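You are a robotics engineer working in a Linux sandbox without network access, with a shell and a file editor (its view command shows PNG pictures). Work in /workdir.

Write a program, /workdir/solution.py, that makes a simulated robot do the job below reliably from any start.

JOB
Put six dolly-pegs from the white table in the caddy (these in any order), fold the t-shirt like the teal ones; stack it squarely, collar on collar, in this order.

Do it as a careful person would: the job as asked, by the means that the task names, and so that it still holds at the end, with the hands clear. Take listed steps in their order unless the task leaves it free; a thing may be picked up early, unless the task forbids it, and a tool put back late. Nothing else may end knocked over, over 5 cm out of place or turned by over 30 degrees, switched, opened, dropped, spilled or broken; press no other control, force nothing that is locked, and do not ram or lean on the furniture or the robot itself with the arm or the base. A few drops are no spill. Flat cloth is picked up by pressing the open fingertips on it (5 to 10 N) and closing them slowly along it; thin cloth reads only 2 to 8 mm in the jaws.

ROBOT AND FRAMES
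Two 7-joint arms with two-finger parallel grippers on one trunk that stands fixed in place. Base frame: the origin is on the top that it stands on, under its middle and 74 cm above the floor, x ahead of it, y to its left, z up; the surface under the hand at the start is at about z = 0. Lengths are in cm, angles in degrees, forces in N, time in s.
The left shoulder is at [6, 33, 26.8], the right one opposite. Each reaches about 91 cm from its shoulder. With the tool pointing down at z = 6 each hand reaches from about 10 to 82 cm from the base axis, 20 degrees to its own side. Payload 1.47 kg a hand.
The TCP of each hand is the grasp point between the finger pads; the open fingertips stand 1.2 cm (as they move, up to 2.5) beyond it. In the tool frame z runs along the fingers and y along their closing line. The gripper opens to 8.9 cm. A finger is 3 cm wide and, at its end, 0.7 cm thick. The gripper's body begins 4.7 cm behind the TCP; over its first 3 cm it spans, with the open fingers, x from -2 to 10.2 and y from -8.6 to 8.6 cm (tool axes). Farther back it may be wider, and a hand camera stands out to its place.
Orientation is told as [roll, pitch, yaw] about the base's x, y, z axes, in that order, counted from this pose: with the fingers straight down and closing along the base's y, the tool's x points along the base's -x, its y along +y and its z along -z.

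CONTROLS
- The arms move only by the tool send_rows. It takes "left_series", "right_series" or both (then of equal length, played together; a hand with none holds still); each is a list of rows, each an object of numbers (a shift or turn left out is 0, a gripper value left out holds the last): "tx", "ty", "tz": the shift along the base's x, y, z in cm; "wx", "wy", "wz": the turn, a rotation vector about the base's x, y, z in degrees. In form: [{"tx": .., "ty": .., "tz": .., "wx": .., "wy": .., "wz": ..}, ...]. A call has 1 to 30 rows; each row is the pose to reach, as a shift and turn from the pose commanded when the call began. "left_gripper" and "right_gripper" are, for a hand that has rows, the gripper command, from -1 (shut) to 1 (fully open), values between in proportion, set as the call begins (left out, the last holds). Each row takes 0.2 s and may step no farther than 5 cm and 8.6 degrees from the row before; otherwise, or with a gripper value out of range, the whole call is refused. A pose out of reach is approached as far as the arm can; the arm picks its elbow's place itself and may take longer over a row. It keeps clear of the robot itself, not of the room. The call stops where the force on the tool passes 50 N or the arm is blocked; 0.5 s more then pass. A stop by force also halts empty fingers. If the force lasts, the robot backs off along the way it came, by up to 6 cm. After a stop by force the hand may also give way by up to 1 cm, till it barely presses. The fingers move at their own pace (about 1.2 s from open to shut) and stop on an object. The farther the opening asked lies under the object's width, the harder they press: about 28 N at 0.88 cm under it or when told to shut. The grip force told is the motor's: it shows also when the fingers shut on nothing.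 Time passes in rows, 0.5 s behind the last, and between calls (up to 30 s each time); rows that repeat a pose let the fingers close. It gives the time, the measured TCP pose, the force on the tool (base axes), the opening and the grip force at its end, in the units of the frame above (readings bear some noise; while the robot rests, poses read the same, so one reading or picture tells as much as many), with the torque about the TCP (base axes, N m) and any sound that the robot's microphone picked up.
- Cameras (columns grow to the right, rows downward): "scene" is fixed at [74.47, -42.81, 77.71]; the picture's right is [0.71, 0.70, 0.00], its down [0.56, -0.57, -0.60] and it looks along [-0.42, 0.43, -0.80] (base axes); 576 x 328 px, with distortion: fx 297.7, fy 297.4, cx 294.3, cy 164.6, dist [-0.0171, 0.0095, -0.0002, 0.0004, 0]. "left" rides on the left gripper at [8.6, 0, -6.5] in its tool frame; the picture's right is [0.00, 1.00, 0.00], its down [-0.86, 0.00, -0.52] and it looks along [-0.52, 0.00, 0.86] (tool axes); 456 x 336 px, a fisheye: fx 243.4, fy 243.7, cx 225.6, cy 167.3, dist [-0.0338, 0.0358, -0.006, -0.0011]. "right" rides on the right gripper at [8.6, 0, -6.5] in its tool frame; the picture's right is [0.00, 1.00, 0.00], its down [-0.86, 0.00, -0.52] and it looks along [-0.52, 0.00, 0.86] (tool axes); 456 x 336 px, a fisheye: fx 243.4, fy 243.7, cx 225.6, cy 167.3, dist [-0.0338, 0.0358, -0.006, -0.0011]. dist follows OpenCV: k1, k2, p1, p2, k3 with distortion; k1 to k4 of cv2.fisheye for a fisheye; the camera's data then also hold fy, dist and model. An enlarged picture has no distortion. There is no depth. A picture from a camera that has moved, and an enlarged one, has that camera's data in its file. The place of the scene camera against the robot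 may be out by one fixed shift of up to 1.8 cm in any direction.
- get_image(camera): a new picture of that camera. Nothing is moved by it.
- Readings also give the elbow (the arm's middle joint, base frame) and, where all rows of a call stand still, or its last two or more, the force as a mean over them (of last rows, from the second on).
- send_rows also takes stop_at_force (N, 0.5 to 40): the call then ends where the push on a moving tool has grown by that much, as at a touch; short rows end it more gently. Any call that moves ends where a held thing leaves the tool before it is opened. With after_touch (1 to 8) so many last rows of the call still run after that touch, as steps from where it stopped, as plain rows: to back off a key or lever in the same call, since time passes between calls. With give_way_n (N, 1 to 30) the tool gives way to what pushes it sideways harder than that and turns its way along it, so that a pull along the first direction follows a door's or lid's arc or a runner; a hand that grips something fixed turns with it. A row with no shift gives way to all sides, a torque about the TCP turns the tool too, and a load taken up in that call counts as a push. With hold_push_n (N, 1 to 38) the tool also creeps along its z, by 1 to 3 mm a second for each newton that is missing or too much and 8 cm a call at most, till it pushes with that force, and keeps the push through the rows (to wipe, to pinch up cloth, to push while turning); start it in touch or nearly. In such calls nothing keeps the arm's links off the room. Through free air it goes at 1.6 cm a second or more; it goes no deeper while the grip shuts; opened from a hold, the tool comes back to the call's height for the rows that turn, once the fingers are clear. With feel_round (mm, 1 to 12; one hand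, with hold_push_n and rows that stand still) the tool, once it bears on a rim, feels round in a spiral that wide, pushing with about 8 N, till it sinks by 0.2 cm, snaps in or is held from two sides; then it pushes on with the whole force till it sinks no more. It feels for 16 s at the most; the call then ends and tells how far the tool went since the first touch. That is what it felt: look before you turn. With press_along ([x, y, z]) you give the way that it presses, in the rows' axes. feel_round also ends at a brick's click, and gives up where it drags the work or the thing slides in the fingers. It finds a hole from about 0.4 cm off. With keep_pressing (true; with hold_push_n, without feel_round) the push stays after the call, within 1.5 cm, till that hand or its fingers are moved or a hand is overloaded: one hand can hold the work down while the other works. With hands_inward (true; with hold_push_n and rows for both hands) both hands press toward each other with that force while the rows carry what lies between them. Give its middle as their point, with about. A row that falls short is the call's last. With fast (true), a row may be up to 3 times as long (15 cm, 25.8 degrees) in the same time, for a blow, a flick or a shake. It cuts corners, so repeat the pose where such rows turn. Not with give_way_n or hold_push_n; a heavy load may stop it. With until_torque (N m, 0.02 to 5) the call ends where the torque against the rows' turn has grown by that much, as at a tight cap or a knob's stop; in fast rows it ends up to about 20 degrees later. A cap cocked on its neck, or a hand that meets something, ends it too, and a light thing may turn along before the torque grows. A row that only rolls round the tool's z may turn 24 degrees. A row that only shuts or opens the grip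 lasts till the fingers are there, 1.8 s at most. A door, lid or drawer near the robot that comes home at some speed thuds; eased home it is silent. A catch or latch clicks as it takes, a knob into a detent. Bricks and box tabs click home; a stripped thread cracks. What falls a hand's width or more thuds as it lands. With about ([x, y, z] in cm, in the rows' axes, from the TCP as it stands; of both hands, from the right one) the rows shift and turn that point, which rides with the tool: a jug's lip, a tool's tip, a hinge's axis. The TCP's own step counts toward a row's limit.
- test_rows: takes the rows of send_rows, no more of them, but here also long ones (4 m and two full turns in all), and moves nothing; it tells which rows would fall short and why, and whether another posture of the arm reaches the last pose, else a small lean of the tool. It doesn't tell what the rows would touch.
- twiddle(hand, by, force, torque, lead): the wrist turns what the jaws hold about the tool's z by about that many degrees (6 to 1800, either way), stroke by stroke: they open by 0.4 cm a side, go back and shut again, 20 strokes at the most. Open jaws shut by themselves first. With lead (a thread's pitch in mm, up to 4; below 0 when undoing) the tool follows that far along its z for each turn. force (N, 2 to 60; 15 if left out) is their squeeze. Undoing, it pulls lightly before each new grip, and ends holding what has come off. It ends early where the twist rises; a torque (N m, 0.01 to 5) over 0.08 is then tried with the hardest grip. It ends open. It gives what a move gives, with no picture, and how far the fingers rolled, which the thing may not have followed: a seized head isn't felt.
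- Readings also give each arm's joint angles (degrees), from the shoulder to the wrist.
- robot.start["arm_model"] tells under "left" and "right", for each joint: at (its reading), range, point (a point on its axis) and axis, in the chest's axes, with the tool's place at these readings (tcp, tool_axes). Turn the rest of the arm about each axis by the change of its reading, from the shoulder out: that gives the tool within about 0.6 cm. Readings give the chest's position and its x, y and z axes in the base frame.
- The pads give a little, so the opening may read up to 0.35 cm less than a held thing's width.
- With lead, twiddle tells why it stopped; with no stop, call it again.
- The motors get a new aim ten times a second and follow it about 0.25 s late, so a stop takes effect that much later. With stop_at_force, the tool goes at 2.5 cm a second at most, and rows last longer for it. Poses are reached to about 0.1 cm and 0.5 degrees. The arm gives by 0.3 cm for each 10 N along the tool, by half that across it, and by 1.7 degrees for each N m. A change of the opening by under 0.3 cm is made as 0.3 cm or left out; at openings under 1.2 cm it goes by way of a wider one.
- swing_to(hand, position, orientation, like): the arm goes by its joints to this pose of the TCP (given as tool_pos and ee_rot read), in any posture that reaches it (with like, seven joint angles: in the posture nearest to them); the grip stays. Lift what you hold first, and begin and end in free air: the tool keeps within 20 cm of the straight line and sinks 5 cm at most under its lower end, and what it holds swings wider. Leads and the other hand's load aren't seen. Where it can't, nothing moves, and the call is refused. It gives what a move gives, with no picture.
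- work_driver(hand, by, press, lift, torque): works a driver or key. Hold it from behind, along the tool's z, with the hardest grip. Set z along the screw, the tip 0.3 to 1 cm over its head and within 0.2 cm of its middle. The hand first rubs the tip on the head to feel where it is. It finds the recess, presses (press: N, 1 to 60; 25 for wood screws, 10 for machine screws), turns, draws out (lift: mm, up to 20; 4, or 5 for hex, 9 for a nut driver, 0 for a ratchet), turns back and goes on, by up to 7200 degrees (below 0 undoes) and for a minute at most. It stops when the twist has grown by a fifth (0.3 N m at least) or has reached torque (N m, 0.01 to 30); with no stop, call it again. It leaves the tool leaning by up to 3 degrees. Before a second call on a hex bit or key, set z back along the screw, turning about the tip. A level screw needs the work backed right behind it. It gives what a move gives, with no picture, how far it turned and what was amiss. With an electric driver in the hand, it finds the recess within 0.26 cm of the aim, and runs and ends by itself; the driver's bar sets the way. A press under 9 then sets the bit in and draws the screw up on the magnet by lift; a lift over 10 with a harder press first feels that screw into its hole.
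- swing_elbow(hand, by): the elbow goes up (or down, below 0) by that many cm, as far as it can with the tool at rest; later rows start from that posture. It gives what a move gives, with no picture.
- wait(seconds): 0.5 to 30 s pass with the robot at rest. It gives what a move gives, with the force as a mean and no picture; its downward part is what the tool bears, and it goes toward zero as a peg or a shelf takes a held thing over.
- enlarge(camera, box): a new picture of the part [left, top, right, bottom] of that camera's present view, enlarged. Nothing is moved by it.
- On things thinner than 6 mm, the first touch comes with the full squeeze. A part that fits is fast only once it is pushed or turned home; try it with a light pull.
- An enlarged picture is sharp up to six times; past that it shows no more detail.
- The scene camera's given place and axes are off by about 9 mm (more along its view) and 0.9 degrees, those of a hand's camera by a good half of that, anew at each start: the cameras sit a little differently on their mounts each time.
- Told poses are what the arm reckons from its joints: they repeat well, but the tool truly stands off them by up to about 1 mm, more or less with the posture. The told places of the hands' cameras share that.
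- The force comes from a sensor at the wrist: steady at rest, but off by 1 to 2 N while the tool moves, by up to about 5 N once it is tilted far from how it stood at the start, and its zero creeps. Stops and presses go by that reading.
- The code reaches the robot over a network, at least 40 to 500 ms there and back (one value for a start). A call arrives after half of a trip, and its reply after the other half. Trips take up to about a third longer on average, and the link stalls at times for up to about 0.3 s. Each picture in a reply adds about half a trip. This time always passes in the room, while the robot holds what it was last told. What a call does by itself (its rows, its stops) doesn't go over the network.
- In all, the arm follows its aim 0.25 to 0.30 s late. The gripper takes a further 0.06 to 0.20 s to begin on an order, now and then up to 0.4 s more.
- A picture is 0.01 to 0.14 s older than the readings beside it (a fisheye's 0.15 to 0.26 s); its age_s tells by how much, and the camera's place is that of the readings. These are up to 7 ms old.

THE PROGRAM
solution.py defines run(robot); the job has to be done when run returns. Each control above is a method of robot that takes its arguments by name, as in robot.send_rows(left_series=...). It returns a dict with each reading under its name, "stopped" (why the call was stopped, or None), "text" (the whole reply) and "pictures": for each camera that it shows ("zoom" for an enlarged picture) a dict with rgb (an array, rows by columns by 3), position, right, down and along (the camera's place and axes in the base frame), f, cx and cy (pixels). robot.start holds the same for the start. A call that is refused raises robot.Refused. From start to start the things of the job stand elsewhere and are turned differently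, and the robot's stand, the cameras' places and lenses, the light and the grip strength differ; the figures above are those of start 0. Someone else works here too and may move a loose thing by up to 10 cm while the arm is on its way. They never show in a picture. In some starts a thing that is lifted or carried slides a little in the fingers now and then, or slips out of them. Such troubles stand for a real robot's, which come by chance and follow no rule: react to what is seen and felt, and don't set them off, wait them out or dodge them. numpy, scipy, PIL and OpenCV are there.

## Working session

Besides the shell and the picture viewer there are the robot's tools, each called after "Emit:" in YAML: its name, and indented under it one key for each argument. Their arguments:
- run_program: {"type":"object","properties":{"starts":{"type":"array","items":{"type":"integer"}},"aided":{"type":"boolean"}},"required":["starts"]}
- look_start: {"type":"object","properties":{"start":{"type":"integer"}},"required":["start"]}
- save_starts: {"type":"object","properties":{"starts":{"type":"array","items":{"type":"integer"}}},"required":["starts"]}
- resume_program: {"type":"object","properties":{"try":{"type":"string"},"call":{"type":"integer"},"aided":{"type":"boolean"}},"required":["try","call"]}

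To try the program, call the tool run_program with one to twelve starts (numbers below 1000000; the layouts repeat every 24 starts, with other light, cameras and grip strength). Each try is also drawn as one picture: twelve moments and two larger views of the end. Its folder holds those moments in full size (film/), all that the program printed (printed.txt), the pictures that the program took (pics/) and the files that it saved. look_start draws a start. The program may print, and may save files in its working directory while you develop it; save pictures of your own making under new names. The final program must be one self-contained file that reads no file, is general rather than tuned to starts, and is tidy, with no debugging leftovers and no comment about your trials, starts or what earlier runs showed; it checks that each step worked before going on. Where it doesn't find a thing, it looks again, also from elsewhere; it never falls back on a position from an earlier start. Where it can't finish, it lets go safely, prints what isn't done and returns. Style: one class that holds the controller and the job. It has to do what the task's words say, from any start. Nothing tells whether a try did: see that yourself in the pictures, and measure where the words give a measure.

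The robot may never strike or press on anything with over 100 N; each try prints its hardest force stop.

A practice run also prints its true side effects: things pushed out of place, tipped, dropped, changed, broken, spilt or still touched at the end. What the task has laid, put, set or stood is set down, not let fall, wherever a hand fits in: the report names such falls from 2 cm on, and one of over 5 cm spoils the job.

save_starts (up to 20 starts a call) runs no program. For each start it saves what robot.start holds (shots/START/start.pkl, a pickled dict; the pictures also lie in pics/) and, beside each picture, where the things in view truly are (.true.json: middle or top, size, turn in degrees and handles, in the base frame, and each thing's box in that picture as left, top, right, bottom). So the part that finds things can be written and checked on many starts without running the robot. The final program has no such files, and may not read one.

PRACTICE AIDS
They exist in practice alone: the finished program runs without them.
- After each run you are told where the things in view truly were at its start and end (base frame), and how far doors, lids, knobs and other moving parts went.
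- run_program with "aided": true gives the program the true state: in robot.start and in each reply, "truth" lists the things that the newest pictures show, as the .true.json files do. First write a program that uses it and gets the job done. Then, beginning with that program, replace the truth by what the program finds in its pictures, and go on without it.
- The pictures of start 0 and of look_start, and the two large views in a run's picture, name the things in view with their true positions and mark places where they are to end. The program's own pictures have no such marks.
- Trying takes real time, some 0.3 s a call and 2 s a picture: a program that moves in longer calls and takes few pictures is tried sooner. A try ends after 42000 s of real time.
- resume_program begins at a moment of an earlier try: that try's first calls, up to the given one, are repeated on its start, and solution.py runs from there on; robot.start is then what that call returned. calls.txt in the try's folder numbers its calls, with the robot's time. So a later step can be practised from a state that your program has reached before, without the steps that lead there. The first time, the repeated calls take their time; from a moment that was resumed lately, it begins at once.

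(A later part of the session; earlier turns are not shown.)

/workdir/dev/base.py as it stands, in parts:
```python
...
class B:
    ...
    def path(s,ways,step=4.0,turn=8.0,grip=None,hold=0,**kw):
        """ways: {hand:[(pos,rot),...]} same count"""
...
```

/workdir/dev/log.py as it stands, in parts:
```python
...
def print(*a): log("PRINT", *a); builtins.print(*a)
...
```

```bash
cd /workdir && sed -n 560,1096p solution.py
```

```text
    def fit_mount(self, sights):
        def residuals(mount):
            centres = []
            for picture, blob in sights:
                outline = self.on_plane(picture, blob.pixels, 0.4, mount)
                after = np.roll(outline, 1, 0)
                weights = outline[:, 0] * after[:, 1] - outline[:, 1] * after[:, 0]
                centres.append(weights @ (outline + after) / (3 * weights.sum()))
            return np.r_[(centres - np.mean(centres, 0)).ravel() / 0.08, mount / 0.35]

        return least_squares(residuals, np.zeros(6), loss="soft_l1", f_scale=2).x

    def sweep(self, hand):
        """Pictures of all the table within a hand's reach, the middle of the table first."""
        for inward, radius in ((40, 54), (0, 54), (55, 24), (-5, 24), (-40, 48), (-65, 26), (105, 26)):
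            picture = self.look(hand, self.base[hand] + radius * unit(-SIDE[hand] * inward), 46)
            if picture:
                self.take_stock(picture)
                yield picture

    def take_stock(self, picture):
        """Notes the things within reach that a picture shows."""
        for kind in ("print", "pile", "caddy", "peg"):
            for blob in getattr(self, "spot_" + kind)(picture):
                if np.linalg.norm(blob.centre - self.base[picture["hand"]]) > 88:
                    continue
                if kind != "peg":
                    self.seen.setdefault(kind, blob)
                elif blob.whole and not self.nearest(self.pegs, blob.centre, 2.5):
                    self.pegs.append(blob)

    def find(self, kind, height, hand):
        """Sweeps the table, with one hand and then the other, until a closer look confirms a thing."""
        for _ in chain([None], self.sweep(hand), self.sweep(OTHER[hand])):
            if kind in self.seen:
                with suppress(RuntimeError):
                    return self.measure(kind, self.seen.pop(kind).centre, height, hand)
        raise RuntimeError(f"no {kind} was found")

    # ---------------------------------------------------------------------- pegs

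    @staticmethod
    def approach(poses):
        """The way down to poses: along the fingers, then straight down past the caddy's rim."""
        return np.stack([withdrawn(raised(poses, 5.5), 6), raised(poses, 5.5), poses], -2)

    def room_by_caddy(self, poses):
        """The room between the caddy and a hand at rows of poses."""
        caddy, axes = self.seen["caddy"], turn_of(poses).as_matrix() @ TOOL_DOWN
        balls = poses[:, None, :3] + HAND_BALLS[:, :3] @ axes.transpose(0, 2, 1)
        outside = np.maximum(gap(caddy.place, caddy.size, balls[..., :2]), 0)
        above = np.maximum(balls[..., 2] - CADDY_HEIGHT, 0)
        return (np.hypot(outside, above) - HAND_BALLS[:, 3]).min(1) + 0.5

    def peg_holds(self, hand, place, floor, in_caddy=False):
        """Poses that hold a peg lying at a place, by pitch and then by roll and way round, with their costs."""
        pitch, roll, flip = np.meshgrid((0, -8, 10, 20, 28), (0, 10, -10, 20, -20), (0, 180), indexing="ij")
        height = 0.25 + 1.5 * np.abs(np.sin(np.radians(pitch))) + 2.0 * np.abs(np.sin(np.radians(roll)))
        poses = pose(place[:2], floor + height, place[2] + flip, pitch, roll).reshape(-1, 6)
        room = self.ease({hand: self.approach(poses)})
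        if in_caddy:
            room[np.abs(poses[:, 5]) > 15] = -9
        else:
            room = np.minimum(room, self.room_by_caddy(poses))
        cost = (2 * height ** 2).ravel() + np.maximum(2.5 - room, 0) + 100 * (room < 0)
        return poses.reshape(5, -1, 6), cost.reshape(5, -1)

    def slot(self, number, heading):
        """The place and the floor of a peg's slot in the caddy: two layers of three."""
        frame = self.seen["caddy"].place + [0, 0, heading]
        spacing = 2.7 if number < 3 and heading == 0 else 3.05
        return (np.r_[beside(frame, 0.0, spacing * (0, 1, -1)[number % 3]), frame[2]],
                CADDY_FLOOR + PEG_WIDTH * (number >= 3))

    def next_slot(self, skip=0):
        """The layers cross each other as squarely as the right arm's reach allows."""
        number = min(self.pegs_in, PEG_COUNT - 1)
        if len(self.layers) <= number // 3:
            headings = self.layers[0] + np.array([90, 60, -60, 35, -35, 0]) if self.layers else (90, 0)
            costs = [max(self.peg_holds(RIGHT, *self.slot(number + n, heading), True)[1].min()
                         for n in range(3))
                     + 0.6 * rank for rank, heading in enumerate(headings)]
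            self.layers.append(headings[np.argmin(costs)])
        return self.slot(number - number % 3 + (number + skip) % 3, self.layers[number // 3])

    def spare_place(self):
        """A free place that both hands reach, for passing a peg from one to the other."""
        spots = np.array(list(product(np.arange(28, 56, 3.0), np.arange(-30, 1, 3.0))))
        room = np.min([gap(thing.place, thing.size, spots)
                       for thing in [self.seen["caddy"], self.seen["shirt"], *self.pegs]], 0)
        room -= np.maximum(np.linalg.norm(spots - self.base[LEFT], axis=1) - 66, 0)
        return np.r_[spots[room.argmax()], 0]

    def plan_peg(self, peg):
        """The hand, its pose at the peg, its pose where the peg goes, and whether that is the caddy."""
        plans = []
        for hand in HANDS:
            picks, pick_costs = self.peg_holds(hand, peg.place, 0.6 * peg.on_cloth)
            for in_caddy, goal in ((True, self.next_slot()), (False, (self.spare_place(), 0))):
                puts, put_costs = self.peg_holds(hand, *goal, in_caddy)
                costs = pick_costs.min(1) + put_costs.min(1) + 0.5 * (hand == LEFT) + 30 * (not in_caddy)
                row = costs.argmin()
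                plans.append((costs[row], hand, picks[row, pick_costs[row].argmin()],
                              puts[row, put_costs[row].argmin()], in_caddy))
        cost, *plan = min(plans, key=lambda plan: plan[0])
        if cost > 100:
            raise RuntimeError("a peg is out of reach")
        return plan

    def holds_peg(self, hand):
        if not 0.9 < self.opening(hand) < 2.4:
            self.holding.discard(hand)
        return hand in self.holding

    def take_peg(self, peg):
        """Picks a peg up, looking again from close above it; its plan, or None if that failed."""
        for _ in range(4):
            hand, pick, put, in_caddy = self.plan_peg(peg)
            self.grip([hand], FULL_OPENING)
            close = (self.go_alone(hand, self.approach(pick)[0])
                     and self.nearest(self.spot_peg(self.picture(hand)), peg.centre, 1.5))
            if close and abs(wrap(close.place[2] - pick[3], 180)) < 12:
                break
            peg = self.measure("peg", peg.centre, 30, hand)
        else:
            return None
        self.table_marks.append(close.centre)
        self.pegs = [other for other in self.pegs if np.linalg.norm(other.centre - close.centre) > 2]
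        pick[:2], pick[3] = close.place[:2], pick[3] + wrap(close.place[2] - pick[3], 180)
        way = self.approach(pick)
        if (self.move({hand: [way[1], raised(pick, 2.5)]}, step=2, opening=3.4)
                and self.move({hand: pick}, step=0.4, stop_at_force=5)):
            self.grip([hand], 0)
            self.holding.add(hand)
            if not self.holds_peg(hand):
                self.grip([hand], 3.4)
        self.move({hand: way[1::-1]}, step=2.5)
        return (hand, put, in_caddy) if self.holds_peg(hand) else None

    def set_peg_down(self, hand, put, in_caddy):
        """Carries the held peg over, lowers it until it touches and lets go; True if it got there."""
        taken = 0
        for _ in range(6):
            way = self.approach(put)
            arrived = self.go_alone(hand, way[0])
            if not self.holds_peg(hand):
                return False
            if arrived and (not in_caddy or self.in_place(hand, "caddy", CADDY_HEIGHT)):
                if self.move({hand: [way[1], raised(put, 2.2)]}, step=1, stop_at_force=6):
                    depth = self.next_slot()[1] - CADDY_FLOOR if in_caddy else 0
                    self.move({hand: raised(put, -depth - 0.1)}, step=0.25, stop_at_force=3.5)
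                settled = self.pose_of(hand)[2] < put[2] + (1.0 if taken < 2 else 2.0)
                if self.holds_peg(hand) and settled:
                    self.move({hand: raised(self.pose_of(hand), 0.25)})
                    self.release([hand], 2.3)
                    self.move({hand: way[1::-1]}, step=2)
                    return True
                self.move({hand: way[1::-1]}, step=2.5)
                taken += 1
            self.measure("caddy", self.seen["caddy"].place, 34, hand)
            goal = self.next_slot(taken) if in_caddy else (self.spare_place(), 0)
            puts, costs = self.peg_holds(hand, *goal, in_caddy)
            row = np.abs(puts[:, 0, 4] - put[4]).argmin()
            put = puts[row, costs[row].argmin()]
        raise RuntimeError("a peg could not be set down")

    def put_pegs_away(self):
        """Stows pegs until a sweep of the table shows none."""
        self.find("caddy", 34, RIGHT)
        fallen_in = 0
        for _ in range(5 * PEG_COUNT):
            for hand in (RIGHT,) if self.pegs_in == PEG_COUNT else (RIGHT, LEFT):
                if self.pegs or any(self.pegs for _ in self.sweep(hand)):
                    break
            else:
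                break
            try:
                held = self.take_peg(self.pegs.pop(0))
            except RuntimeError:
                continue
            if held:
                hand, put, in_caddy = held
                before = self.seen["caddy"]
                arrived = self.set_peg_down(hand, put, in_caddy)
                after = self.measure("caddy", before.place, 34, hand)
                self.pegs_in += arrived and in_caddy
                fallen_in += not arrived and after.contents > before.contents + 0.03
        if self.pegs or self.pegs_in + fallen_in < PEG_COUNT:
            raise RuntimeError(f"only {self.pegs_in + fallen_in} of {PEG_COUNT} are known to be in the caddy")

    # ---------------------------------------------------------------------- pile

    def pushes(self, pile, lengths, lean):
        """Ways to slide the pile along an arc with two fingertips against one of its sides.

        Gives, for each, the pile's places on the way, the left hand's poses and a cost.
        """
        face, slip, bend, length = np.array(list(product(
            range(0, 360, 90), range(-32, 33, 4), np.linspace(-1.2, 1.2, 7), lengths))).T[..., None]
        gone = length * np.linspace(0, 1, 5)
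        turned = bend * gone
        chords = (gone * np.sinc(turned / 360))[..., None] * unit(pile[2] + face + slip + turned / 2)
        places = pile + np.dstack([chords, turned])
        facing = places + np.dstack([0 * chords, face + 0 * turned])
        depth, reach = (np.where(face % 180, *PILE_SIZE[::order]) / 2 for order in (-1, 1))
        # The fingers stand either side of the line along which the push has to act.
        aside = np.clip(-depth * np.tan(np.radians(slip)) - 1.1 * bend, 5.5 - reach, reach - 5.5)
        poses = withdrawn(pose(beside(facing, -depth - 1.4, aside), 1.05, facing[..., 2] + 180, lean), -1.3)
        behind = poses[:, [0, -1]] + np.pad(2.5 * unit(poses[:, [0, -1], 3]), ((0, 0), (0, 0), (0, 4)))
        poses = np.concatenate([behind[:, :1], poses, behind[:, 1:]], 1)
        return places, poses, ((slip / 22) ** 2 + 0.02 * np.abs(turned[:, -1:]))[:, 0]

    def push_room(self, poses):
        way = np.concatenate([raised(poses[:, :1], 11), poses[:, [0, 3, -2]]], 1)
        return np.minimum(self.ease({LEFT: way}), self.room_by_caddy(poses[:, 0]))

    def push(self, poses, kind):
        """Makes one push; False if the pile was not where it had been seen."""
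        if not (self.go_alone(LEFT, raised(poses[0], 11)) and self.in_place(LEFT, kind, PILE_HEIGHT + 3)):
            return False
        down = self.move({LEFT: poses[0]}, step=0.5, stop_at_force=5)
        if down:
            self.move({LEFT: poses[1]}, step=0.6)
            self.move({LEFT: poses[2:]}, step=1.4)
        self.move({LEFT: raised(self.pose_of(LEFT), 12)})
        return down

    def berths(self, pile):
        """Pushes after which both hands can lay the shirt on the pile: its places, the poses, the costs."""
        places, poses, costs = self.pushes(pile, np.arange(0, 43, 3.0), 0)
        length = np.linalg.norm(places[:, -1, :2] - pile[:2], axis=1)
        keep = ((np.linalg.norm(places[:, -1, :2] - self.base[RIGHT], axis=1) < 90)
                & (np.linalg.norm(places[:, -1, :2] - self.base[LEFT], axis=1) > 22)
                & (self.on_table(spread(places[:, -1], PILE_SIZE)).min(1) > -2)
                & ((length > 0) | (costs == 0)))
        places, poses, costs, length = places[keep], poses[keep], costs[keep], length[keep]
        room = np.minimum(self.ease(self.laying(places[:, -1:])),
                          np.where(length > 0, self.push_room(poses), np.inf))
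        costs += 0.1 * length + (length > 0) + np.maximum(3 - room, 0)
        for scatter in (PUSH_SCATTER, -PUSH_SCATTER):
            costs += np.clip(-3 * self.ease(self.laying(places[:, -1:] + scatter)), 0, 3)
        order = np.argsort(costs)
        order = order[room[order] > 0]
        return places[order], poses[order], costs[order]

    def plan_berth(self, strips, strip_costs):
        """The best pair of a place for the strip and a push of the pile that keeps clear of it."""
        size, plan, least = [self.seen["shirt"].size[0], STRIP_WIDTH], None, 100
        for places, poses, cost in zip(*self.berths(self.seen["pile"].place)):
            if cost + strip_costs.min() > least:
                break
            room = apart(strips[:, None], size, places, PILE_SIZE).min(1)
            costs = cost + strip_costs + 0.7 * np.maximum(5 - room, 0) + 100 * (room < 1.5)
            best = np.argsort(costs)[:20]
            if costs[best[0]] < least:
                room = self.ease(self.carrying(strips[best], places[-1]))
                costs = costs[best] + 2 * np.maximum(1 - room, 0) + 100 * (room < -0.9)
                if costs.min() < least:
                    plan, least = (strips[best[costs.argmin()]], places[-1], poses), costs.min()
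        if plan is None:
            raise RuntimeError("there is no room to fold the shirt onto the pile")
        return plan

    def fetch_pile(self):
        """Slides the pile to where both hands can lay the shirt on it."""
        pile = self.measure("pile", self.seen["pile"].place, 42)
        for _ in range(4):
            if self.ease(self.laying(pile.place)) > 0:
                return
            _, berth, poses = self.plan_berth(self.seen["strip"].place[None], np.zeros(1))
            pushed = self.push(poses, "pile")
            if pushed and self.pile_home is None:
                self.pile_home = pile.place
            pile = self.measure("pile", berth if pushed else pile.place, 42)
        raise RuntimeError("the pile could not be brought within reach of both hands")

    def return_pile(self):
        """Slides the pile, with whatever lies on it, back to where it was."""
        kind = "stack" if "stack" in self.seen else "pile"
        for _ in range(5):
            if self.pile_home is None:
                return
            pile = self.seen[kind].place

            def miss(places):
                off = places - self.pile_home
                return np.hypot(np.linalg.norm(off[..., :2], axis=-1), wrap(off[..., 2]) / 6)

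            if miss(pile) < 2.5:
                return
            places, poses, costs = self.pushes(pile, np.arange(1, 45, 1.0), 25)
            best = np.argsort(miss(places[:, -1]) + 0.3 * costs)[:400]
            best = best[self.push_room(poses[best]) > 0]
            if not len(best):
                break
            self.measure(kind, places[best[0], -1] if self.push(poses[best[0]], kind) else pile, 44)
        raise RuntimeError("the pile is not quite back in its place")

    # --------------------------------------------------------------------- shirt

    def on_table(self, points):
        """How far points lie within the area that is known to be table, because things lay there."""
        hull = ConvexHull(self.table_marks).equations
        return -(points @ hull[:, :2].T + hull[:, 2]).max(-1)

    def side_holds(self, place, over, z, stretch=0.0):
        """Both hands on one line along the shirt, the left at the hem and the right at the shoulder.

        over runs from 0 at the strip's near edge, where the shirt is pinched, to 1 at its far edge.
        """
        half = (self.seen["shirt"].size[0] + stretch) / 2
        across = self.side * STRIP_WIDTH * (0.5 - over)
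        return {hand: pose(beside(place, along, across), z, place[..., 2] + 180)
                for hand, along in ((LEFT, half - HEM_IN), (RIGHT, SHOULDER_IN - half))}

    def middle_holds(self, place, z, slack, along=0.0, across=0.0):
        """Both hands on one line across the strip, one at either edge."""
        width = max(self.seen["strip"].waist, STRIP_WIDTH - 0.6) if "strip" in self.seen else STRIP_WIDTH
        half, yaw = (width - slack) / 2, place[..., 2] - 90
        tuck = {hand: TUCK * (slack > 0) * (SIDE[hand] == self.side) for hand in HANDS}
        corner = 1.2 * np.sin(np.radians(SLANT))
        return {LEFT: pose(beside(place, along, across + half - LEFT_IN), z, yaw, -tuck[LEFT]),
                RIGHT: pose(beside(place, along, across - half + RIGHT_IN), z + corner, yaw, SLANT + tuck[RIGHT])}

    def crease(self, strip):
        """The place of the fold that halves the strip."""
        return advanced(strip, MIDDLE) + [0, 0, SKEW[self.side]]

    def leaning(self, holds, floor=0.0):
        """Fills in both hands' ways and rolls each wrist toward the middle of its arm's reach.

        The hands roll about the line between them, which leaves the cloth smooth, and only
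        well above the floor.
        """
        ways = {}
        for hand, corners in holds.items():
            count = corners.shape[-2]
            ticks = np.linspace(0, count - 1, 3 * count - 2)
            way = np.maximum(1 - np.abs(ticks[:, None] - np.arange(count)), 0) @ corners
            offset = way[..., :2] - self.base[hand]
            lean = np.interp(np.linalg.norm(offset, axis=-1), LEAN_RADII, LEANS)
            lean *= np.clip((way[..., 2] - floor - 1.5) / 10, 0, 1)
            way[..., 5] += lean * np.sin(np.radians(way[..., 3] - bearing(offset)))
            ways[hand] = way
        return ways

    def reaching_shirt(self):
        """The way down to one side of the spread shirt."""
        return self.leaning(self.side_holds(self.seen["shirt"].place, 0, np.array([13.7, 0.7])))

    def lifting(self, strip):
        """The way that lifts the shirt by its side until it hangs over the strip's place."""
        shirt = self.seen["shirt"]
        places = shirt.place + (strip - shirt.place) * np.array([[0.05], [0.35], [1]])
        heights = np.array([10, 24, (shirt.size[1] + STRIP_WIDTH) / 2 + 0.8])
        return self.leaning(self.side_holds(places, np.array([0.1, 0.12, 0.12]), heights, SIDE_STRETCH))

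    def zigzag(self, strip):
        """The way that lays the far sleeve down, turns back over it and ends on the near sleeve."""
        heights = np.array([(self.seen["shirt"].size[1] + STRIP_WIDTH) / 2 - 0.9, STRIP_WIDTH - 0.2, 1])
        return self.leaning(self.side_holds(strip, np.array([0.14, 1.04, 0.03]), heights, SIDE_STRETCH))

    def reaching_strip(self, strip):
        """The way down to the strip's middle, from poses that leave the hands well apart."""
        return self.leaning(self.middle_holds(self.crease(strip), np.array([14, 6, 1.2]), np.array([-12, 0, 0])))

    def picking(self, strip):
        """The way that lifts the strip by its middle."""
        heights = np.array([1.2, PILE_HEIGHT + LAY_HEIGHT[0]])
        return self.leaning(self.middle_holds(self.crease(strip), heights, np.array([0, MIDDLE_SLACK])))

    def carrying(self, strip, pile):
        """The way that takes the hanging strip over the pile's collar end."""
        places = np.linspace(self.crease(strip), advanced(pile, LAY_ALONG[0]), 3, axis=-2)
        return self.leaning(self.middle_holds(places, PILE_HEIGHT + LAY_HEIGHT[0], MIDDLE_SLACK))

    def laying(self, pile):
        """The way that sets the hanging strip's ends on the pile's collar end and lays it over the pile."""
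        holds = self.middle_holds(pile, PILE_HEIGHT + LAY_HEIGHT, MIDDLE_SLACK, LAY_ALONG, LAY_ACROSS)
        return self.leaning(holds, PILE_HEIGHT)

    def plan_strip(self):
        """Chooses the side to lift the shirt by, and where to lay the strip so that both folds can be made."""
        for self.side in (-1, 1):
            if self.ease(self.reaching_shirt()) > 0:
                break
        shirt, caddy = self.seen["shirt"], self.seen["caddy"]
        size = [shirt.size[0], STRIP_WIDTH]
        strips = shirt.place + list(product(range(-12, 19, 2), range(-27, 22, 3), range(-20, 71, 10)))
        room = np.min([self.on_table(spread(strips, size)).min(1) + 4,
                       apart(strips, size, caddy.place, caddy.size) - 2,
                       (gap(strips[:, None], size, self.posts[:, :2]) - self.posts[:, 3]).min(1) - 3], 0)
        strips, room = strips[room > 0], room[room > 0]
        for way in (self.zigzag, self.picking, self.lifting, self.reaching_strip):
            room = np.minimum(room, self.ease(way(strips[:, None])))
            strips, room = strips[room > 0], room[room > 0]
            if not len(strips):
                raise RuntimeError("there is no room to fold the shirt")
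        change = strips - shirt.place
        costs = 0.08 * np.linalg.norm(change[:, :2], axis=1) + 0.02 * np.abs(change[:, 2])
        return self.plan_berth(strips, costs + np.maximum(3 - room, 0))[0]

    def hover(self, ways, opening):
        """Brings both hands to the start of their ways, one after the other from their own sides."""
        for hand in HANDS:
            self.park(hand)
        self.grip(HANDS, opening)
        if not all(self.swing(hand, ways[hand][0]) for hand in HANDS):
            raise RuntimeError("the hands could not be brought to the shirt")

    def pinch(self, ways, opening, least):
        """Presses the open fingertips on the cloth and shuts them along it; True if both got a fold.

        A fold thinner than least lacks the lower layers, and is spread out and pinched again.
        """
        self.move(ways, step=2.5)
        rest = {hand: self.now[hand + "_ft_force"][2] for hand in HANDS}
        hands = HANDS
        for again in range(3):
            press = dict(hold_push_n=PINCH_FORCE + again, press_along=[0, 0, -1])
            for _ in range(4):
                self.grip(hands, opening + 0.7 * again, rows=3, **press)
                if all(self.now[hand + "_ft_force"][2] - rest[hand] > 0.6 * PINCH_FORCE for hand in hands):
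                    break
            self.grip(hands, 0, rows=2, **press)
            self.holding.update(hands)
            self.move({hand: [raised(self.pose_of(hand), 0.8)] * 3 for hand in hands})
            hands = [hand for hand in HANDS if self.opening(hand) < least]
            if not hands:
                break
        if self.holds_cloth(0.6 * least):
            return True
        self.let_go(opening)
        return False

    def holds_cloth(self, least):
        return all(self.opening(hand) > least for hand in HANDS)

    def carry(self, ways, step=3.0):
        """Takes the cloth along both hands' ways and makes sure that it is still held."""
        if not self.move(ways, step=step):
            raise RuntimeError("an arm was stopped while it carried the shirt")
        if not self.holds_cloth(0.12):
            raise RuntimeError("the shirt slipped out of the fingers")

    def let_go(self, opening=3.0, away=(0, 0)):
        """Opens both hands a little and lifts them clear of the cloth."""
        self.release(HANDS, opening)
        here = {hand: self.pose_of(hand) for hand in HANDS}
        self.move({hand: here[hand] + [[*away, 5, 0, 0, 0], [*away, 14, 0, 0, 0]] for hand in HANDS})

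    def fold_sides(self):
        """Turns the spread shirt into a strip with both sides tucked under."""
        pile = self.find("pile", 42, LEFT)
        self.table_marks += [*spread(pile.place, pile.size), *self.seen["shirt"].outline[::5],
                             *spread(self.seen["caddy"].place, self.seen["caddy"].size)]
        for _ in range(4):
            shirt = self.measure("shirt", self.seen["shirt"].centre, 60, yaw=self.seen["shirt"].place[2] + 180)
            strip = self.plan_strip()
            ways = self.reaching_shirt()
            self.hover(ways, SIDE_OPENING)
            if all(self.in_place(hand, "shirt", 1) for hand in HANDS) and self.pinch(ways, SIDE_OPENING, SIDE_FOLD):
                break
        else:
            raise RuntimeError("the shirt could not be picked up")
        self.carry(self.lifting(strip))
        self.grip(HANDS, 0, rows=2)
        self.carry(self.zigzag(strip), step=1.5)
        self.let_go(away=self.side * unit(strip[2] + 90))
        size = self.measure("strip", strip, 50, yaw=strip[2] + 90).size
        if np.abs(size - [shirt.size[0], PILE_SIZE[1]]).max() > 2 * NEAT:
            raise RuntimeError("the shirt's sides did not fold under")

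    def fold_onto_pile(self):
        """Lifts the strip across its middle and lays it, halved, onto the pile."""
        for _ in range(4):
            strip = self.seen["strip"].place
            ways = self.reaching_strip(strip)
            self.hover(ways, MIDDLE_OPENING)
            if self.in_place(LEFT, "strip", 2) and self.pinch(ways, MIDDLE_OPENING, MIDDLE_FOLD):
                break
            self.measure("strip", strip, 50, yaw=strip[2] + 90)
        else:
            raise RuntimeError("the strip could not be picked up")
        pile = self.seen["pile"].place
        self.carry(self.picking(strip))
        self.carry(self.carrying(strip, pile))
        self.grip(HANDS, 0)
        self.carry(self.laying(pile))
        self.let_go(away=unit(pile[2]))
        stack = self.measure("stack", pile, 44)
        corners = relative(pile, spread(stack.place, stack.size))
        edges = np.array([-corners.min(0), corners.max(0)]) - PILE_SIZE / 2
        if max(np.abs(edges).max(), np.abs(stack.size - PILE_SIZE).max()) > NEAT:
            raise RuntimeError("the shirt does not lie squarely on the pile")

    # ----------------------------------------------------------------------- job

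    def survey(self):
        """Finds the shirt and calibrates both hands' cameras on its print."""
        self.park(RIGHT)
        self.find("print", 42, LEFT)
        self.calibrate(LEFT)
        self.measure("shirt", self.seen["print"].centre + [3, 0], 60, yaw=180)
        self.calibrate(RIGHT)
        self.pegs.clear()

    def set_down_whatever_is_held(self):
        """Lowers what the hands still hold until they touch, and lets go."""
        if self.holding:
            ways = {hand: self.pose_of(hand) * [1, 1, 0, 1, 0, 0] + [0, 0, 1, 0, 0, 0] for hand in self.holding}
            self.move(ways, step=1, stop_at_force=5)
            self.release(ways, 3.0)
            self.move({hand: raised(self.pose_of(hand), 12) for hand in ways})

    def attempt(self, outcome, *steps):
        """Runs steps; if one fails, lets go safely and tells what is not done."""
        try:
            for step in steps:
                step()
            return True
        except (RuntimeError, self.robot.Refused) as trouble:
            print(f"Not done: {outcome} ({trouble}).")
            self.set_down_whatever_is_held()
            return False

    def work(self):
        if self.attempt("stowing the pegs, folding and stacking the shirt", self.survey):
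            self.attempt("stowing the pegs", self.put_pegs_away)
            self.attempt("folding and stacking the shirt", self.fold_sides, self.fetch_pile, self.fold_onto_pile)
            self.attempt("putting the pile back", self.return_pile)
        for hand in HANDS:
            self.park(hand)


def run(robot):
    Laundry(robot).work()
```

```bash
cd /workdir && ls runs/036_start126/pics/*.png | xargs -n1 basename | tr '\n' ' '; echo; cat dev/pick.py
```

```text
000_left.png 000_right.png 000_scene.png 004_left.png 006_left.png 009_left.png 011_left.png 013_left.png 016_left.png 018_left.png 020_left.png 023_left.png 025_left.png 029_right.png 031_right.png 034_right.png 036_right.png 038_right.png 041_right.png 043_right.png 048_left.png 057_left.png 089_left.png 093_left.png 101_left.png 132_left.png 136_right.png 138_right.png 143_left.png 153_left.png 183_left.png 187_right.png 189_right.png 191_right.png 197_left.png 206_left.png 236_left.png 239_left.png 248_left.png 255_left.png 284_left.png 288_right.png 290_right.png 292_right.png 294_right.png 296_right.png 302_left.png 308_left.png 337_left.png 341_right.png 343_right.png 345_right.png 347_right.png 349_right.png 351_right.png 356_right.png 360_left.png 362_left.png 364_left.png 366_left.png 368_left.png 374_left.png 375_right.png 390_left.png 392_left.png 395_left.png 401_left.png 406_left.png 423_left.png 425_left.png 431_left.png 
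import sys,glob,os
from PIL import Image, ImageDraw
# pick.py cols width run:cam:idx[,idx..] ...
if os.path.exists('/tmp/o.png'): os.remove('/tmp/o.png')
cols=int(sys.argv[1]); w=int(sys.argv[2]); ims=[]
for a in sys.argv[3:]:
    r,c,ii=a.split(':'); d='/workdir/runs/'+r
    if not os.path.isdir(d): d=sorted(glob.glob(d+'*'))[0]
    fs=sorted(glob.glob(f'{d}/pics/*_{c}.png'))
    for i in ii.split(','):
        f=fs[int(i)]; im=Image.open(f).convert('RGB'); k=min(w/im.width,w*.75/im.height); im=im.resize((int(im.width*k),int(im.height*k)),Image.LANCZOS)
        ImageDraw.Draw(im).text((3,3),r+' '+os.path.basename(f),fill=(255,255,0)); ims.append(im)
h=max(i.height for i in ims); W=Image.new('RGB',(w*cols,h*((len(ims)+cols-1)//cols)))
for k,i in enumerate(ims): W.paste(i,(w*(k%cols),h*(k//cols)))
W.save('/tmp/o.png')
```

```bash
cd /workdir && python3 - <<'EOF'
import glob,itertools,re
for d in sorted(glob.glob('runs/03[56]_*')):
    calls=[l.split() for l in open(d+'/calls.txt')]
    t=[0]+[float(c[1]) for c in calls]
    out=[];i=0
    for k,g in itertools.groupby(c[3] for c in calls):
        n=len(list(g))
        if k=='send_rows' and n>1: out.append(f"{n}{'p' if t[i+1]-t[i]>3.7 else ''}")
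        i+=n
    print(d[5:],' '.join(out))
EOF
python3 - <<'EOF'
from PIL import Image, ImageDraw
fs=['236_left','239_left','248_left','255_left']
W=Image.new('RGB',(456*4,336))
for i,f in enumerate(fs):
    im=Image.open(f'/workdir/runs/036_start126/pics/{f}.png').convert('RGB'); ImageDraw.Draw(im).text((3,3),f,fill=(255,255,0)); W.paste(im,(456*i,0))
W.save('/tmp/o3.png')
EOF
```

```text
035_start120 4 6p 4 6p 4 3p 2p 2p 6p 4 6p 4 6p 4 6p 11 4p 12 4p
035_start121 4 6p 4 6p 4 6p 4 6p 4 6p 4 6p 11 4p 12 4p
035_start124 6 4 6p 4 4 6p 4 6p 4 6p 4 6p 4 6p 11 4p 12 4p
035_start128 4 6p 4 6p 6 4 6p 4 6p 4 6p 4 6p 11 4p 13 4p
035_start130 4 6p 4 6p 4 6p 4 6p 4 6p 4 6p 11 4p 12 4p
035_start132 4 6p 4 6p 4 6p 4 6p 4 6p 4 6p 11 4p 12 4p
035_start134 4 6p 4 4 6p 4 6p 4 6p 6 4 6p 4 6p 11 4p 12 4p
035_start135 4 6p 4 6p 4 6p 4 4 6p 4 6p 4 6p 11 4p 12 4p
035_start136 4 6p 4 6p 4 6p 4 6p 4 6p 4 6p 11 4p 12 4p
035_start140 4 6p 4 6p 4 6p 4 6p 4 6p 4 6p 11 4p 12 4p
035_start141 6 4 6p 4 6p 4 6p 4 6p 4 6p 4 6p 11 4p 12 4p
035_start142 4 6p 4 6p 4 6p 4 6p 4 6p 4 6p 11 4p 12 4p
036_start122 6 4 6p 4 6p 4 6p 4 6p 6 4 6p 4 6p 11 4p 12 4p
036_start123 4 6p 4 6p 4 6p 4 6p 4 6p 4 6p 11 4p 12 4p
036_start125 4 6p 4 6p 4 6p 4 6p 4 6p 4 6p 11 4p 12 4p
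036_start126 4 6p 4 6p 4 6p 4 6p 6 4 6p 4 6p 11 4p 12 4p
036_start127 4 6p 4 6p 4 6p 4 6p 4 6p 4 6p 11 4p 12 4p
036_start129 4 6p 4 6p 4 6p 4 6p 4 6p 4 6p 11 4p 12 4p
036_start131 4 6p 4 6p 4 6p 4 6p 4 6p 4 6p 11 4p 12 4p
036_start133 4 6p 4 6p 4 6p 4 6p 4 6p 4 6p 11 4p 12 4p
036_start137 4 6p 5 4 6p 4 6p 4 6p 4 6p 6 4 6p 11 12
036_start138 4 6p 4 6p 6 4 6p 4 6p 4 6p 5 4 6p 11 4p 12 4p
036_start139 4 6p 4 6p 4 6p 4 6p 4 6p 4 6p 11 4p 12 4p
036_start143 4 6p 4 6p 4 6p 4 6p 4 6p 4 6p 11 4p 12 4p
```

View /workdir/runs/036_start143/film.png

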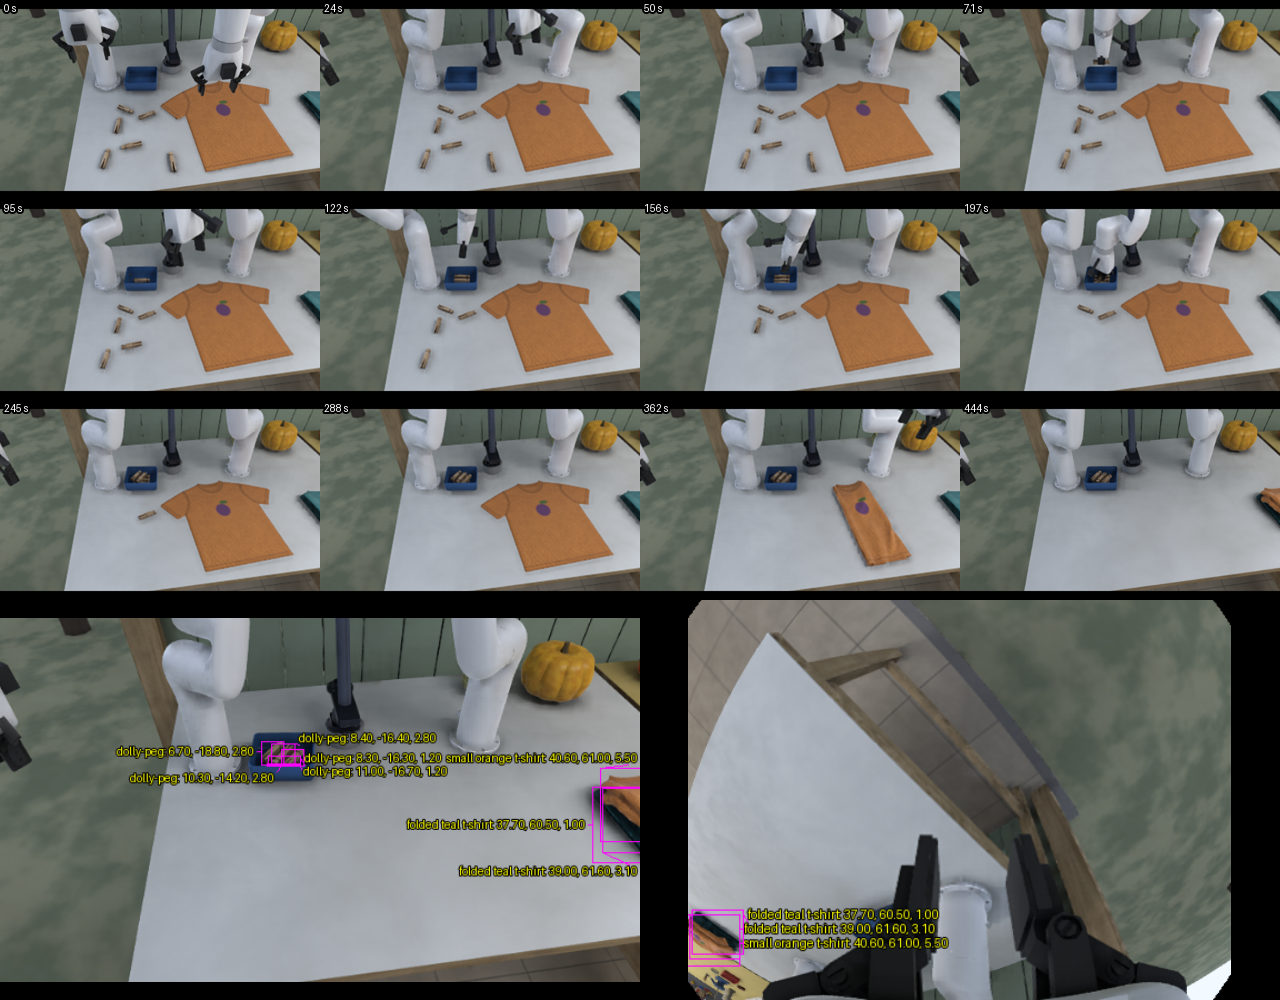

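```bash
cd /workdir && python3 - <<'EOF'
import glob,itertools,os
from PIL import Image, ImageDraw
rows=[]
for d in sorted(glob.glob('runs/03[56]_*')):
    calls=[l.split() for l in open(d+'/calls.txt')]
    t=[0]+[float(c[1]) for c in calls]
    pics=[f for f in sorted(glob.glob(d+'/pics/*.png')) if not os.path.basename(f).startswith('000')]
    gi=[i for i,c in enumerate(calls) if c[3]=='get_image']
    runs=[];i=0
    for k,g in itertools.groupby(c[3] for c in calls):
        n=len(list(g))
        if k=='send_rows' and n>1: runs.append((i,n,t[i+1]-t[i]>3.7))
        i+=n
    for a,b in zip(runs,runs[1:]):
        if not a[2] and a[1] in (4,5,6) and not b[2]:
            k=sum(j<a[0] for j in gi)-1
            print(d,a,len(pics),len(gi),[round(t[j+1]-t[j],1) for j in range(a[0],a[0]+a[1])], ' '.join(c[3][:2] for c in calls[a[0]+a[1]:b[0]]))
            rows.append((d[-3:]+' n=%d'%a[1],pics[k:k+3]))
W=Image.new('RGB',(300*6,221*((len(rows)+1)//2)))
for r,(name,fs) in enumerate(rows):
    for c,f in enumerate(fs):
        im=Image.open(f).convert('RGB').resize((300,221)); ImageDraw.Draw(im).text((3,3),name+' '+os.path.basename(f),fill=(255,0,0)); W.paste(im,(300*(c+3*(r%2)),221*(r//2)))
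W.save('/tmp/o3.png')
EOF
```

```text
runs/035_start124 (39, 6, False) 63 63 [1.9, 2.1, 1.4, 1.7, 1.8, 1.8] sw ge
runs/035_start124 (66, 4, False) 63 63 [2.7, 2.0, 1.6, 1.8] sw sw sw se sw ge sw sw ge se sw ge
runs/035_start128 (81, 6, False) 64 64 [2.0, 2.1, 1.6, 1.5, 2.0, 1.7] sw ge se sw ge
runs/035_start134 (58, 4, False) 67 67 [2.2, 2.7, 2.1, 2.1] sw ge
runs/035_start134 (126, 6, False) 67 67 [2.4, 2.3, 1.8, 1.7, 2.2, 1.2] sw sw ge
runs/035_start135 (95, 4, False) 72 72 [2.1, 2.2, 1.6, 2.0] sw sw sw se sw ge sw ge sw ge se sw ge
runs/035_start141 (41, 6, False) 68 68 [1.7, 2.0, 1.6, 1.6, 1.7, 1.6] sw ge sw ge se sw ge
runs/036_start122 (37, 6, False) 64 64 [1.8, 2.0, 1.4, 1.4, 1.9, 1.7] sw ge
runs/036_start122 (125, 6, False) 64 64 [2.7, 2.0, 1.5, 1.4, 2.2, 1.0] sw ge
runs/036_start126 (157, 6, False) 68 68 [2.0, 2.1, 1.4, 1.5, 1.8, 1.7] sw ge
runs/036_start137 (62, 5, False) 63 63 [2.2, 2.2, 1.6, 2.2, 2.3] sw ge sw ge se sw ge
runs/036_start137 (159, 6, False) 63 63 [2.0, 2.2, 1.6, 1.6, 2.0, 1.9] sw ge sw ge sw ge sw ge se sw ge
runs/036_start138 (77, 6, False) 65 65 [1.6, 2.0, 1.4, 1.4, 1.7, 1.7] sw ge
runs/036_start138 (146, 5, False) 65 65 [2.6, 2.0, 1.3, 1.4, 1.6] sw sw ge sw ge sw ge se sw sw sw ge
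```

View /tmp/o3.png

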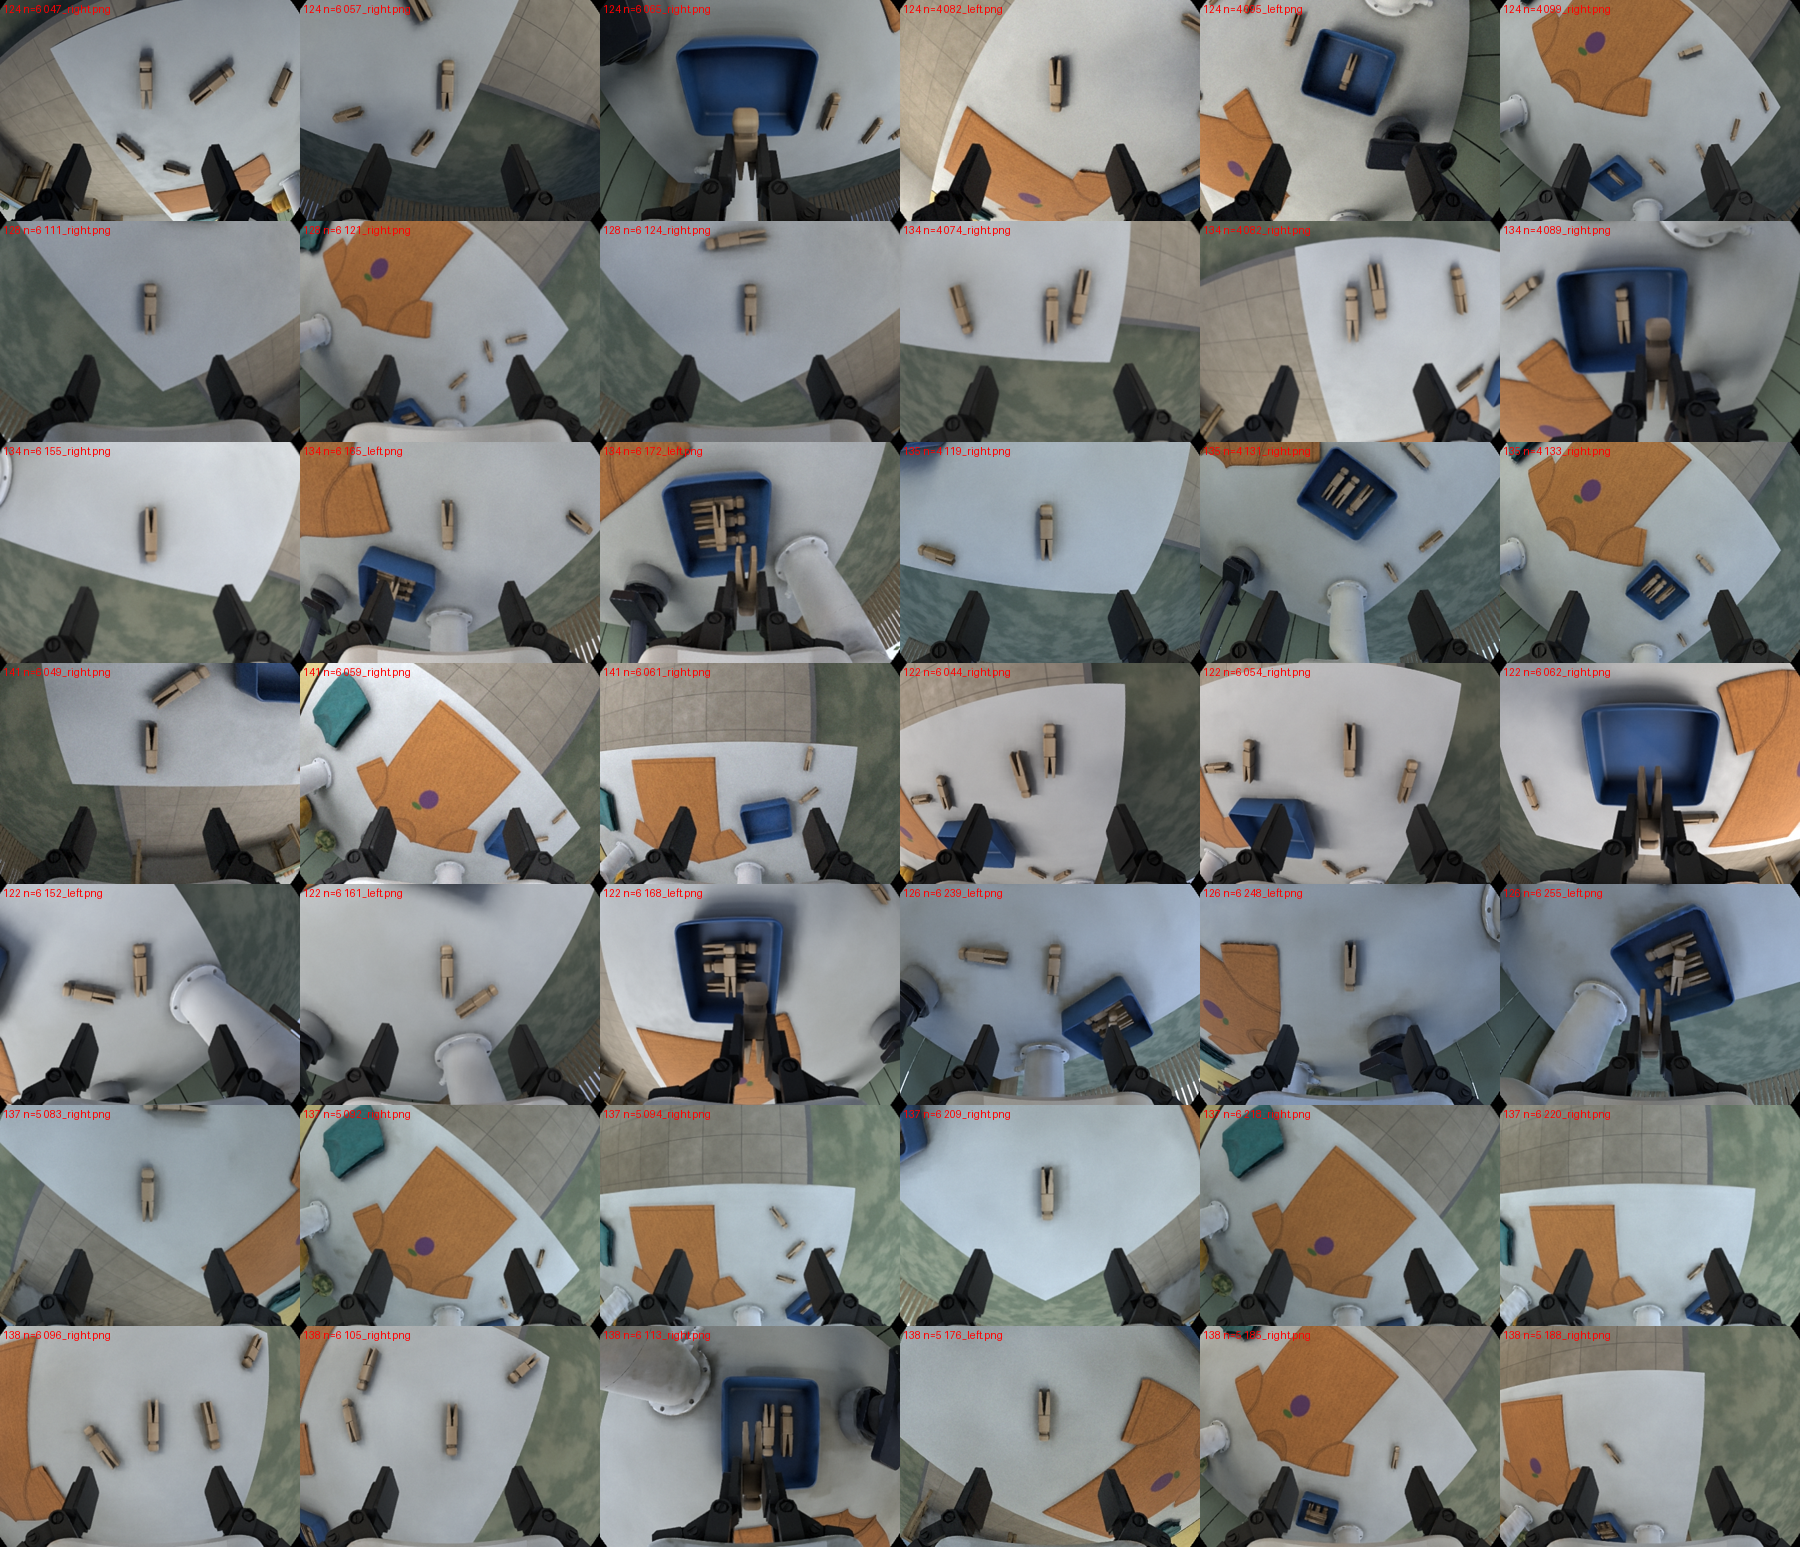

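```bash
cd /workdir && sed -n 156,163p runs/036_start126/calls.txt; sed -n 36,43p runs/036_start122/calls.txt; cat > solution.py <<'EOF'
def run(robot):
    for hand in ("left", "right"):
        print(hand, robot.start[hand + "_tool_pos"], robot.start[hand + "_gripper_width"])
        robot.get_image(camera=hand)
EOF
```

```text
156 256.6 s swing_to
157 256.7 s get_image
158 258.7 s send_rows
159 260.8 s send_rows
160 262.2 s send_rows
161 263.7 s send_rows
162 265.5 s send_rows
163 267.2 s send_rows
36 47.5 s swing_to
37 47.6 s get_image
38 49.4 s send_rows
39 51.4 s send_rows
40 52.8 s send_rows
41 54.2 s send_rows
42 56.1 s send_rows
43 57.8 s send_rows
```

Emit:
resume_program:
  try: "036_start122"
  call: 38

```text
start 122: the program ran to its end; ended at 50 s after 2 calls; force stops 0; side effects: none; picture: runs/037_start122/film.png
truly, at the start (base frame, cm): dolly-peg middle [52.5, 1.1, 0.8], turned 5.0 degrees; caddy top [39.7, -10.0, 0.4], turned 96.0 degrees; dolly-peg middle [59.4, -29.0, 0.8], turned -96.0 degrees; dolly-peg middle [21.6, -20.9, 0.8], turned -63.0 degrees; dolly-peg middle [56.1, -24.4, 0.8], turned 93.0 degrees; dolly-peg middle [18.6, -28.1, 0.8], turned -129.0 degrees; dolly-peg middle [53.9, -8.0, 0.8], turned -106.0 degrees; small orange t-shirt middle [40.4, 24.0, 0.2], its own corners (two of the hem, then the upper outer ends) [[63.5, 7.3, 0.2], [63.6, 40.6, 0.2], [28.9, 49.2, 0.3], [28.9, -1.2, 0.3]], the middle of its top edge [20.1, 24.0, 0.2], 100% lying open; caddy middle [39.7, -10.0, 2.5], turned 96.0 degrees
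truly, at the end (base frame, cm): dolly-peg middle [52.5, 1.1, 0.8], turned 5.0 degrees; caddy top [39.7, -10.0, 0.4], turned 96.0 degrees; dolly-peg middle [51.8, -33.5, 0.8], turned -91.0 degrees; dolly-peg middle [21.6, -20.9, 0.8], turned -63.0 degrees; dolly-peg middle [56.1, -24.4, 0.8], turned 93.0 degrees; dolly-peg middle [18.6, -28.1, 0.8], turned -129.0 degrees; dolly-peg middle [53.9, -8.0, 0.8], turned -106.0 degrees; small orange t-shirt middle [40.4, 24.0, 0.2], its own corners (two of the hem, then the upper outer ends) [[63.5, 7.3, 0.2], [63.6, 40.6, 0.2], [28.9, 49.2, 0.3], [28.9, -1.2, 0.3]], the middle of its top edge [20.1, 24.0, 0.2], 100% lying open; caddy middle [39.7, -10.0, 2.5], turned 96.0 degrees; folded teal t-shirt middle [43.0, 63.3, 3.1], turned 97.0 degrees; folded teal t-shirt middle [41.8, 62.4, 1.0], turned 94.0 degrees
left [35.1, 57.48, 30.47] 8.88
right [59.48, -28.88, 5.35] 3.39
```

Emit:
resume_program:
  try: "035_start141"
  call: 42

```text
start 141: the program ran to its end; ended at 55 s after 2 calls; force stops 0; side effects: none; picture: runs/038_start141/film.png
truly, at the start (base frame, cm): dolly-peg middle [41.3, -52.0, 0.8], turned 40.0 degrees; caddy top [33.3, -38.5, 0.4], turned 101.0 degrees; dolly-peg middle [-0.1, -51.0, 0.8], turned -63.0 degrees; dolly-peg middle [19.8, -61.7, 0.8], turned 40.0 degrees; dolly-peg middle [5.4, -64.2, 0.8], turned -4.0 degrees; dolly-peg middle [50.3, -55.3, 0.8], turned -89.0 degrees; dolly-peg middle [22.6, -54.1, 0.8], turned -73.0 degrees; small orange t-shirt middle [30.4, -6.0, 0.2], its own corners (two of the hem, then the upper outer ends) [[53.5, -22.7, 0.2], [53.5, 10.6, 0.2], [18.9, 19.2, 0.3], [18.9, -31.2, 0.3]], the middle of its top edge [10.1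, -6.0, 0.2], 100% lying open; caddy middle [33.3, -38.5, 2.5], turned 101.0 degrees
truly, at the end (base frame, cm): dolly-peg middle [41.3, -52.0, 0.8], turned 40.0 degrees; caddy top [33.3, -38.5, 0.4], turned 101.0 degrees; dolly-peg middle [-0.1, -51.0, 0.8], turned -63.0 degrees; dolly-peg middle [19.8, -61.7, 0.8], turned 40.0 degrees; dolly-peg middle [5.4, -64.2, 0.8], turned -4.0 degrees; dolly-peg middle [53.4, -50.8, 0.8], turned -99.0 degrees; dolly-peg middle [22.6, -54.1, 0.8], turned -73.0 degrees; small orange t-shirt middle [30.4, -6.0, 0.2], its own corners (two of the hem, then the upper outer ends) [[53.5, -22.7, 0.2], [53.5, 10.6, 0.2], [18.9, 19.2, 0.3], [18.9, -31.2, 0.3]], the middle of its top edge [10.1, -6.0, 0.2], 100% lying open; caddy middle [33.3, -38.5, 2.5], turned 101.0 degrees; folded teal t-shirt middle [31.5, 37.5, 3.1], turned 77.0 degrees; folded teal t-shirt middle [30.5, 37.6, 1.0], turned 75.0 degrees
left [35.15, 57.4, 30.51] 8.89
right [50.11, -55.12, 5.46] 3.46
```

```bash
cd /workdir && cp dev/clean_035.py solution.py && md5sum solution.py runs/036_start143/solution.py runs/035_start120/solution.py && python3 -c "import solution; print(solution.run)" && grep -n -E "open\(|pickle|truth|imwrite|\.save\(" solution.py
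```

```text
8a46b7ed341ccc6fd351ddae17bcc033  solution.py
8a46b7ed341ccc6fd351ddae17bcc033  runs/036_start143/solution.py
8a46b7ed341ccc6fd351ddae17bcc033  runs/035_start120/solution.py
<function run at 0x7f236797b9c0>
```

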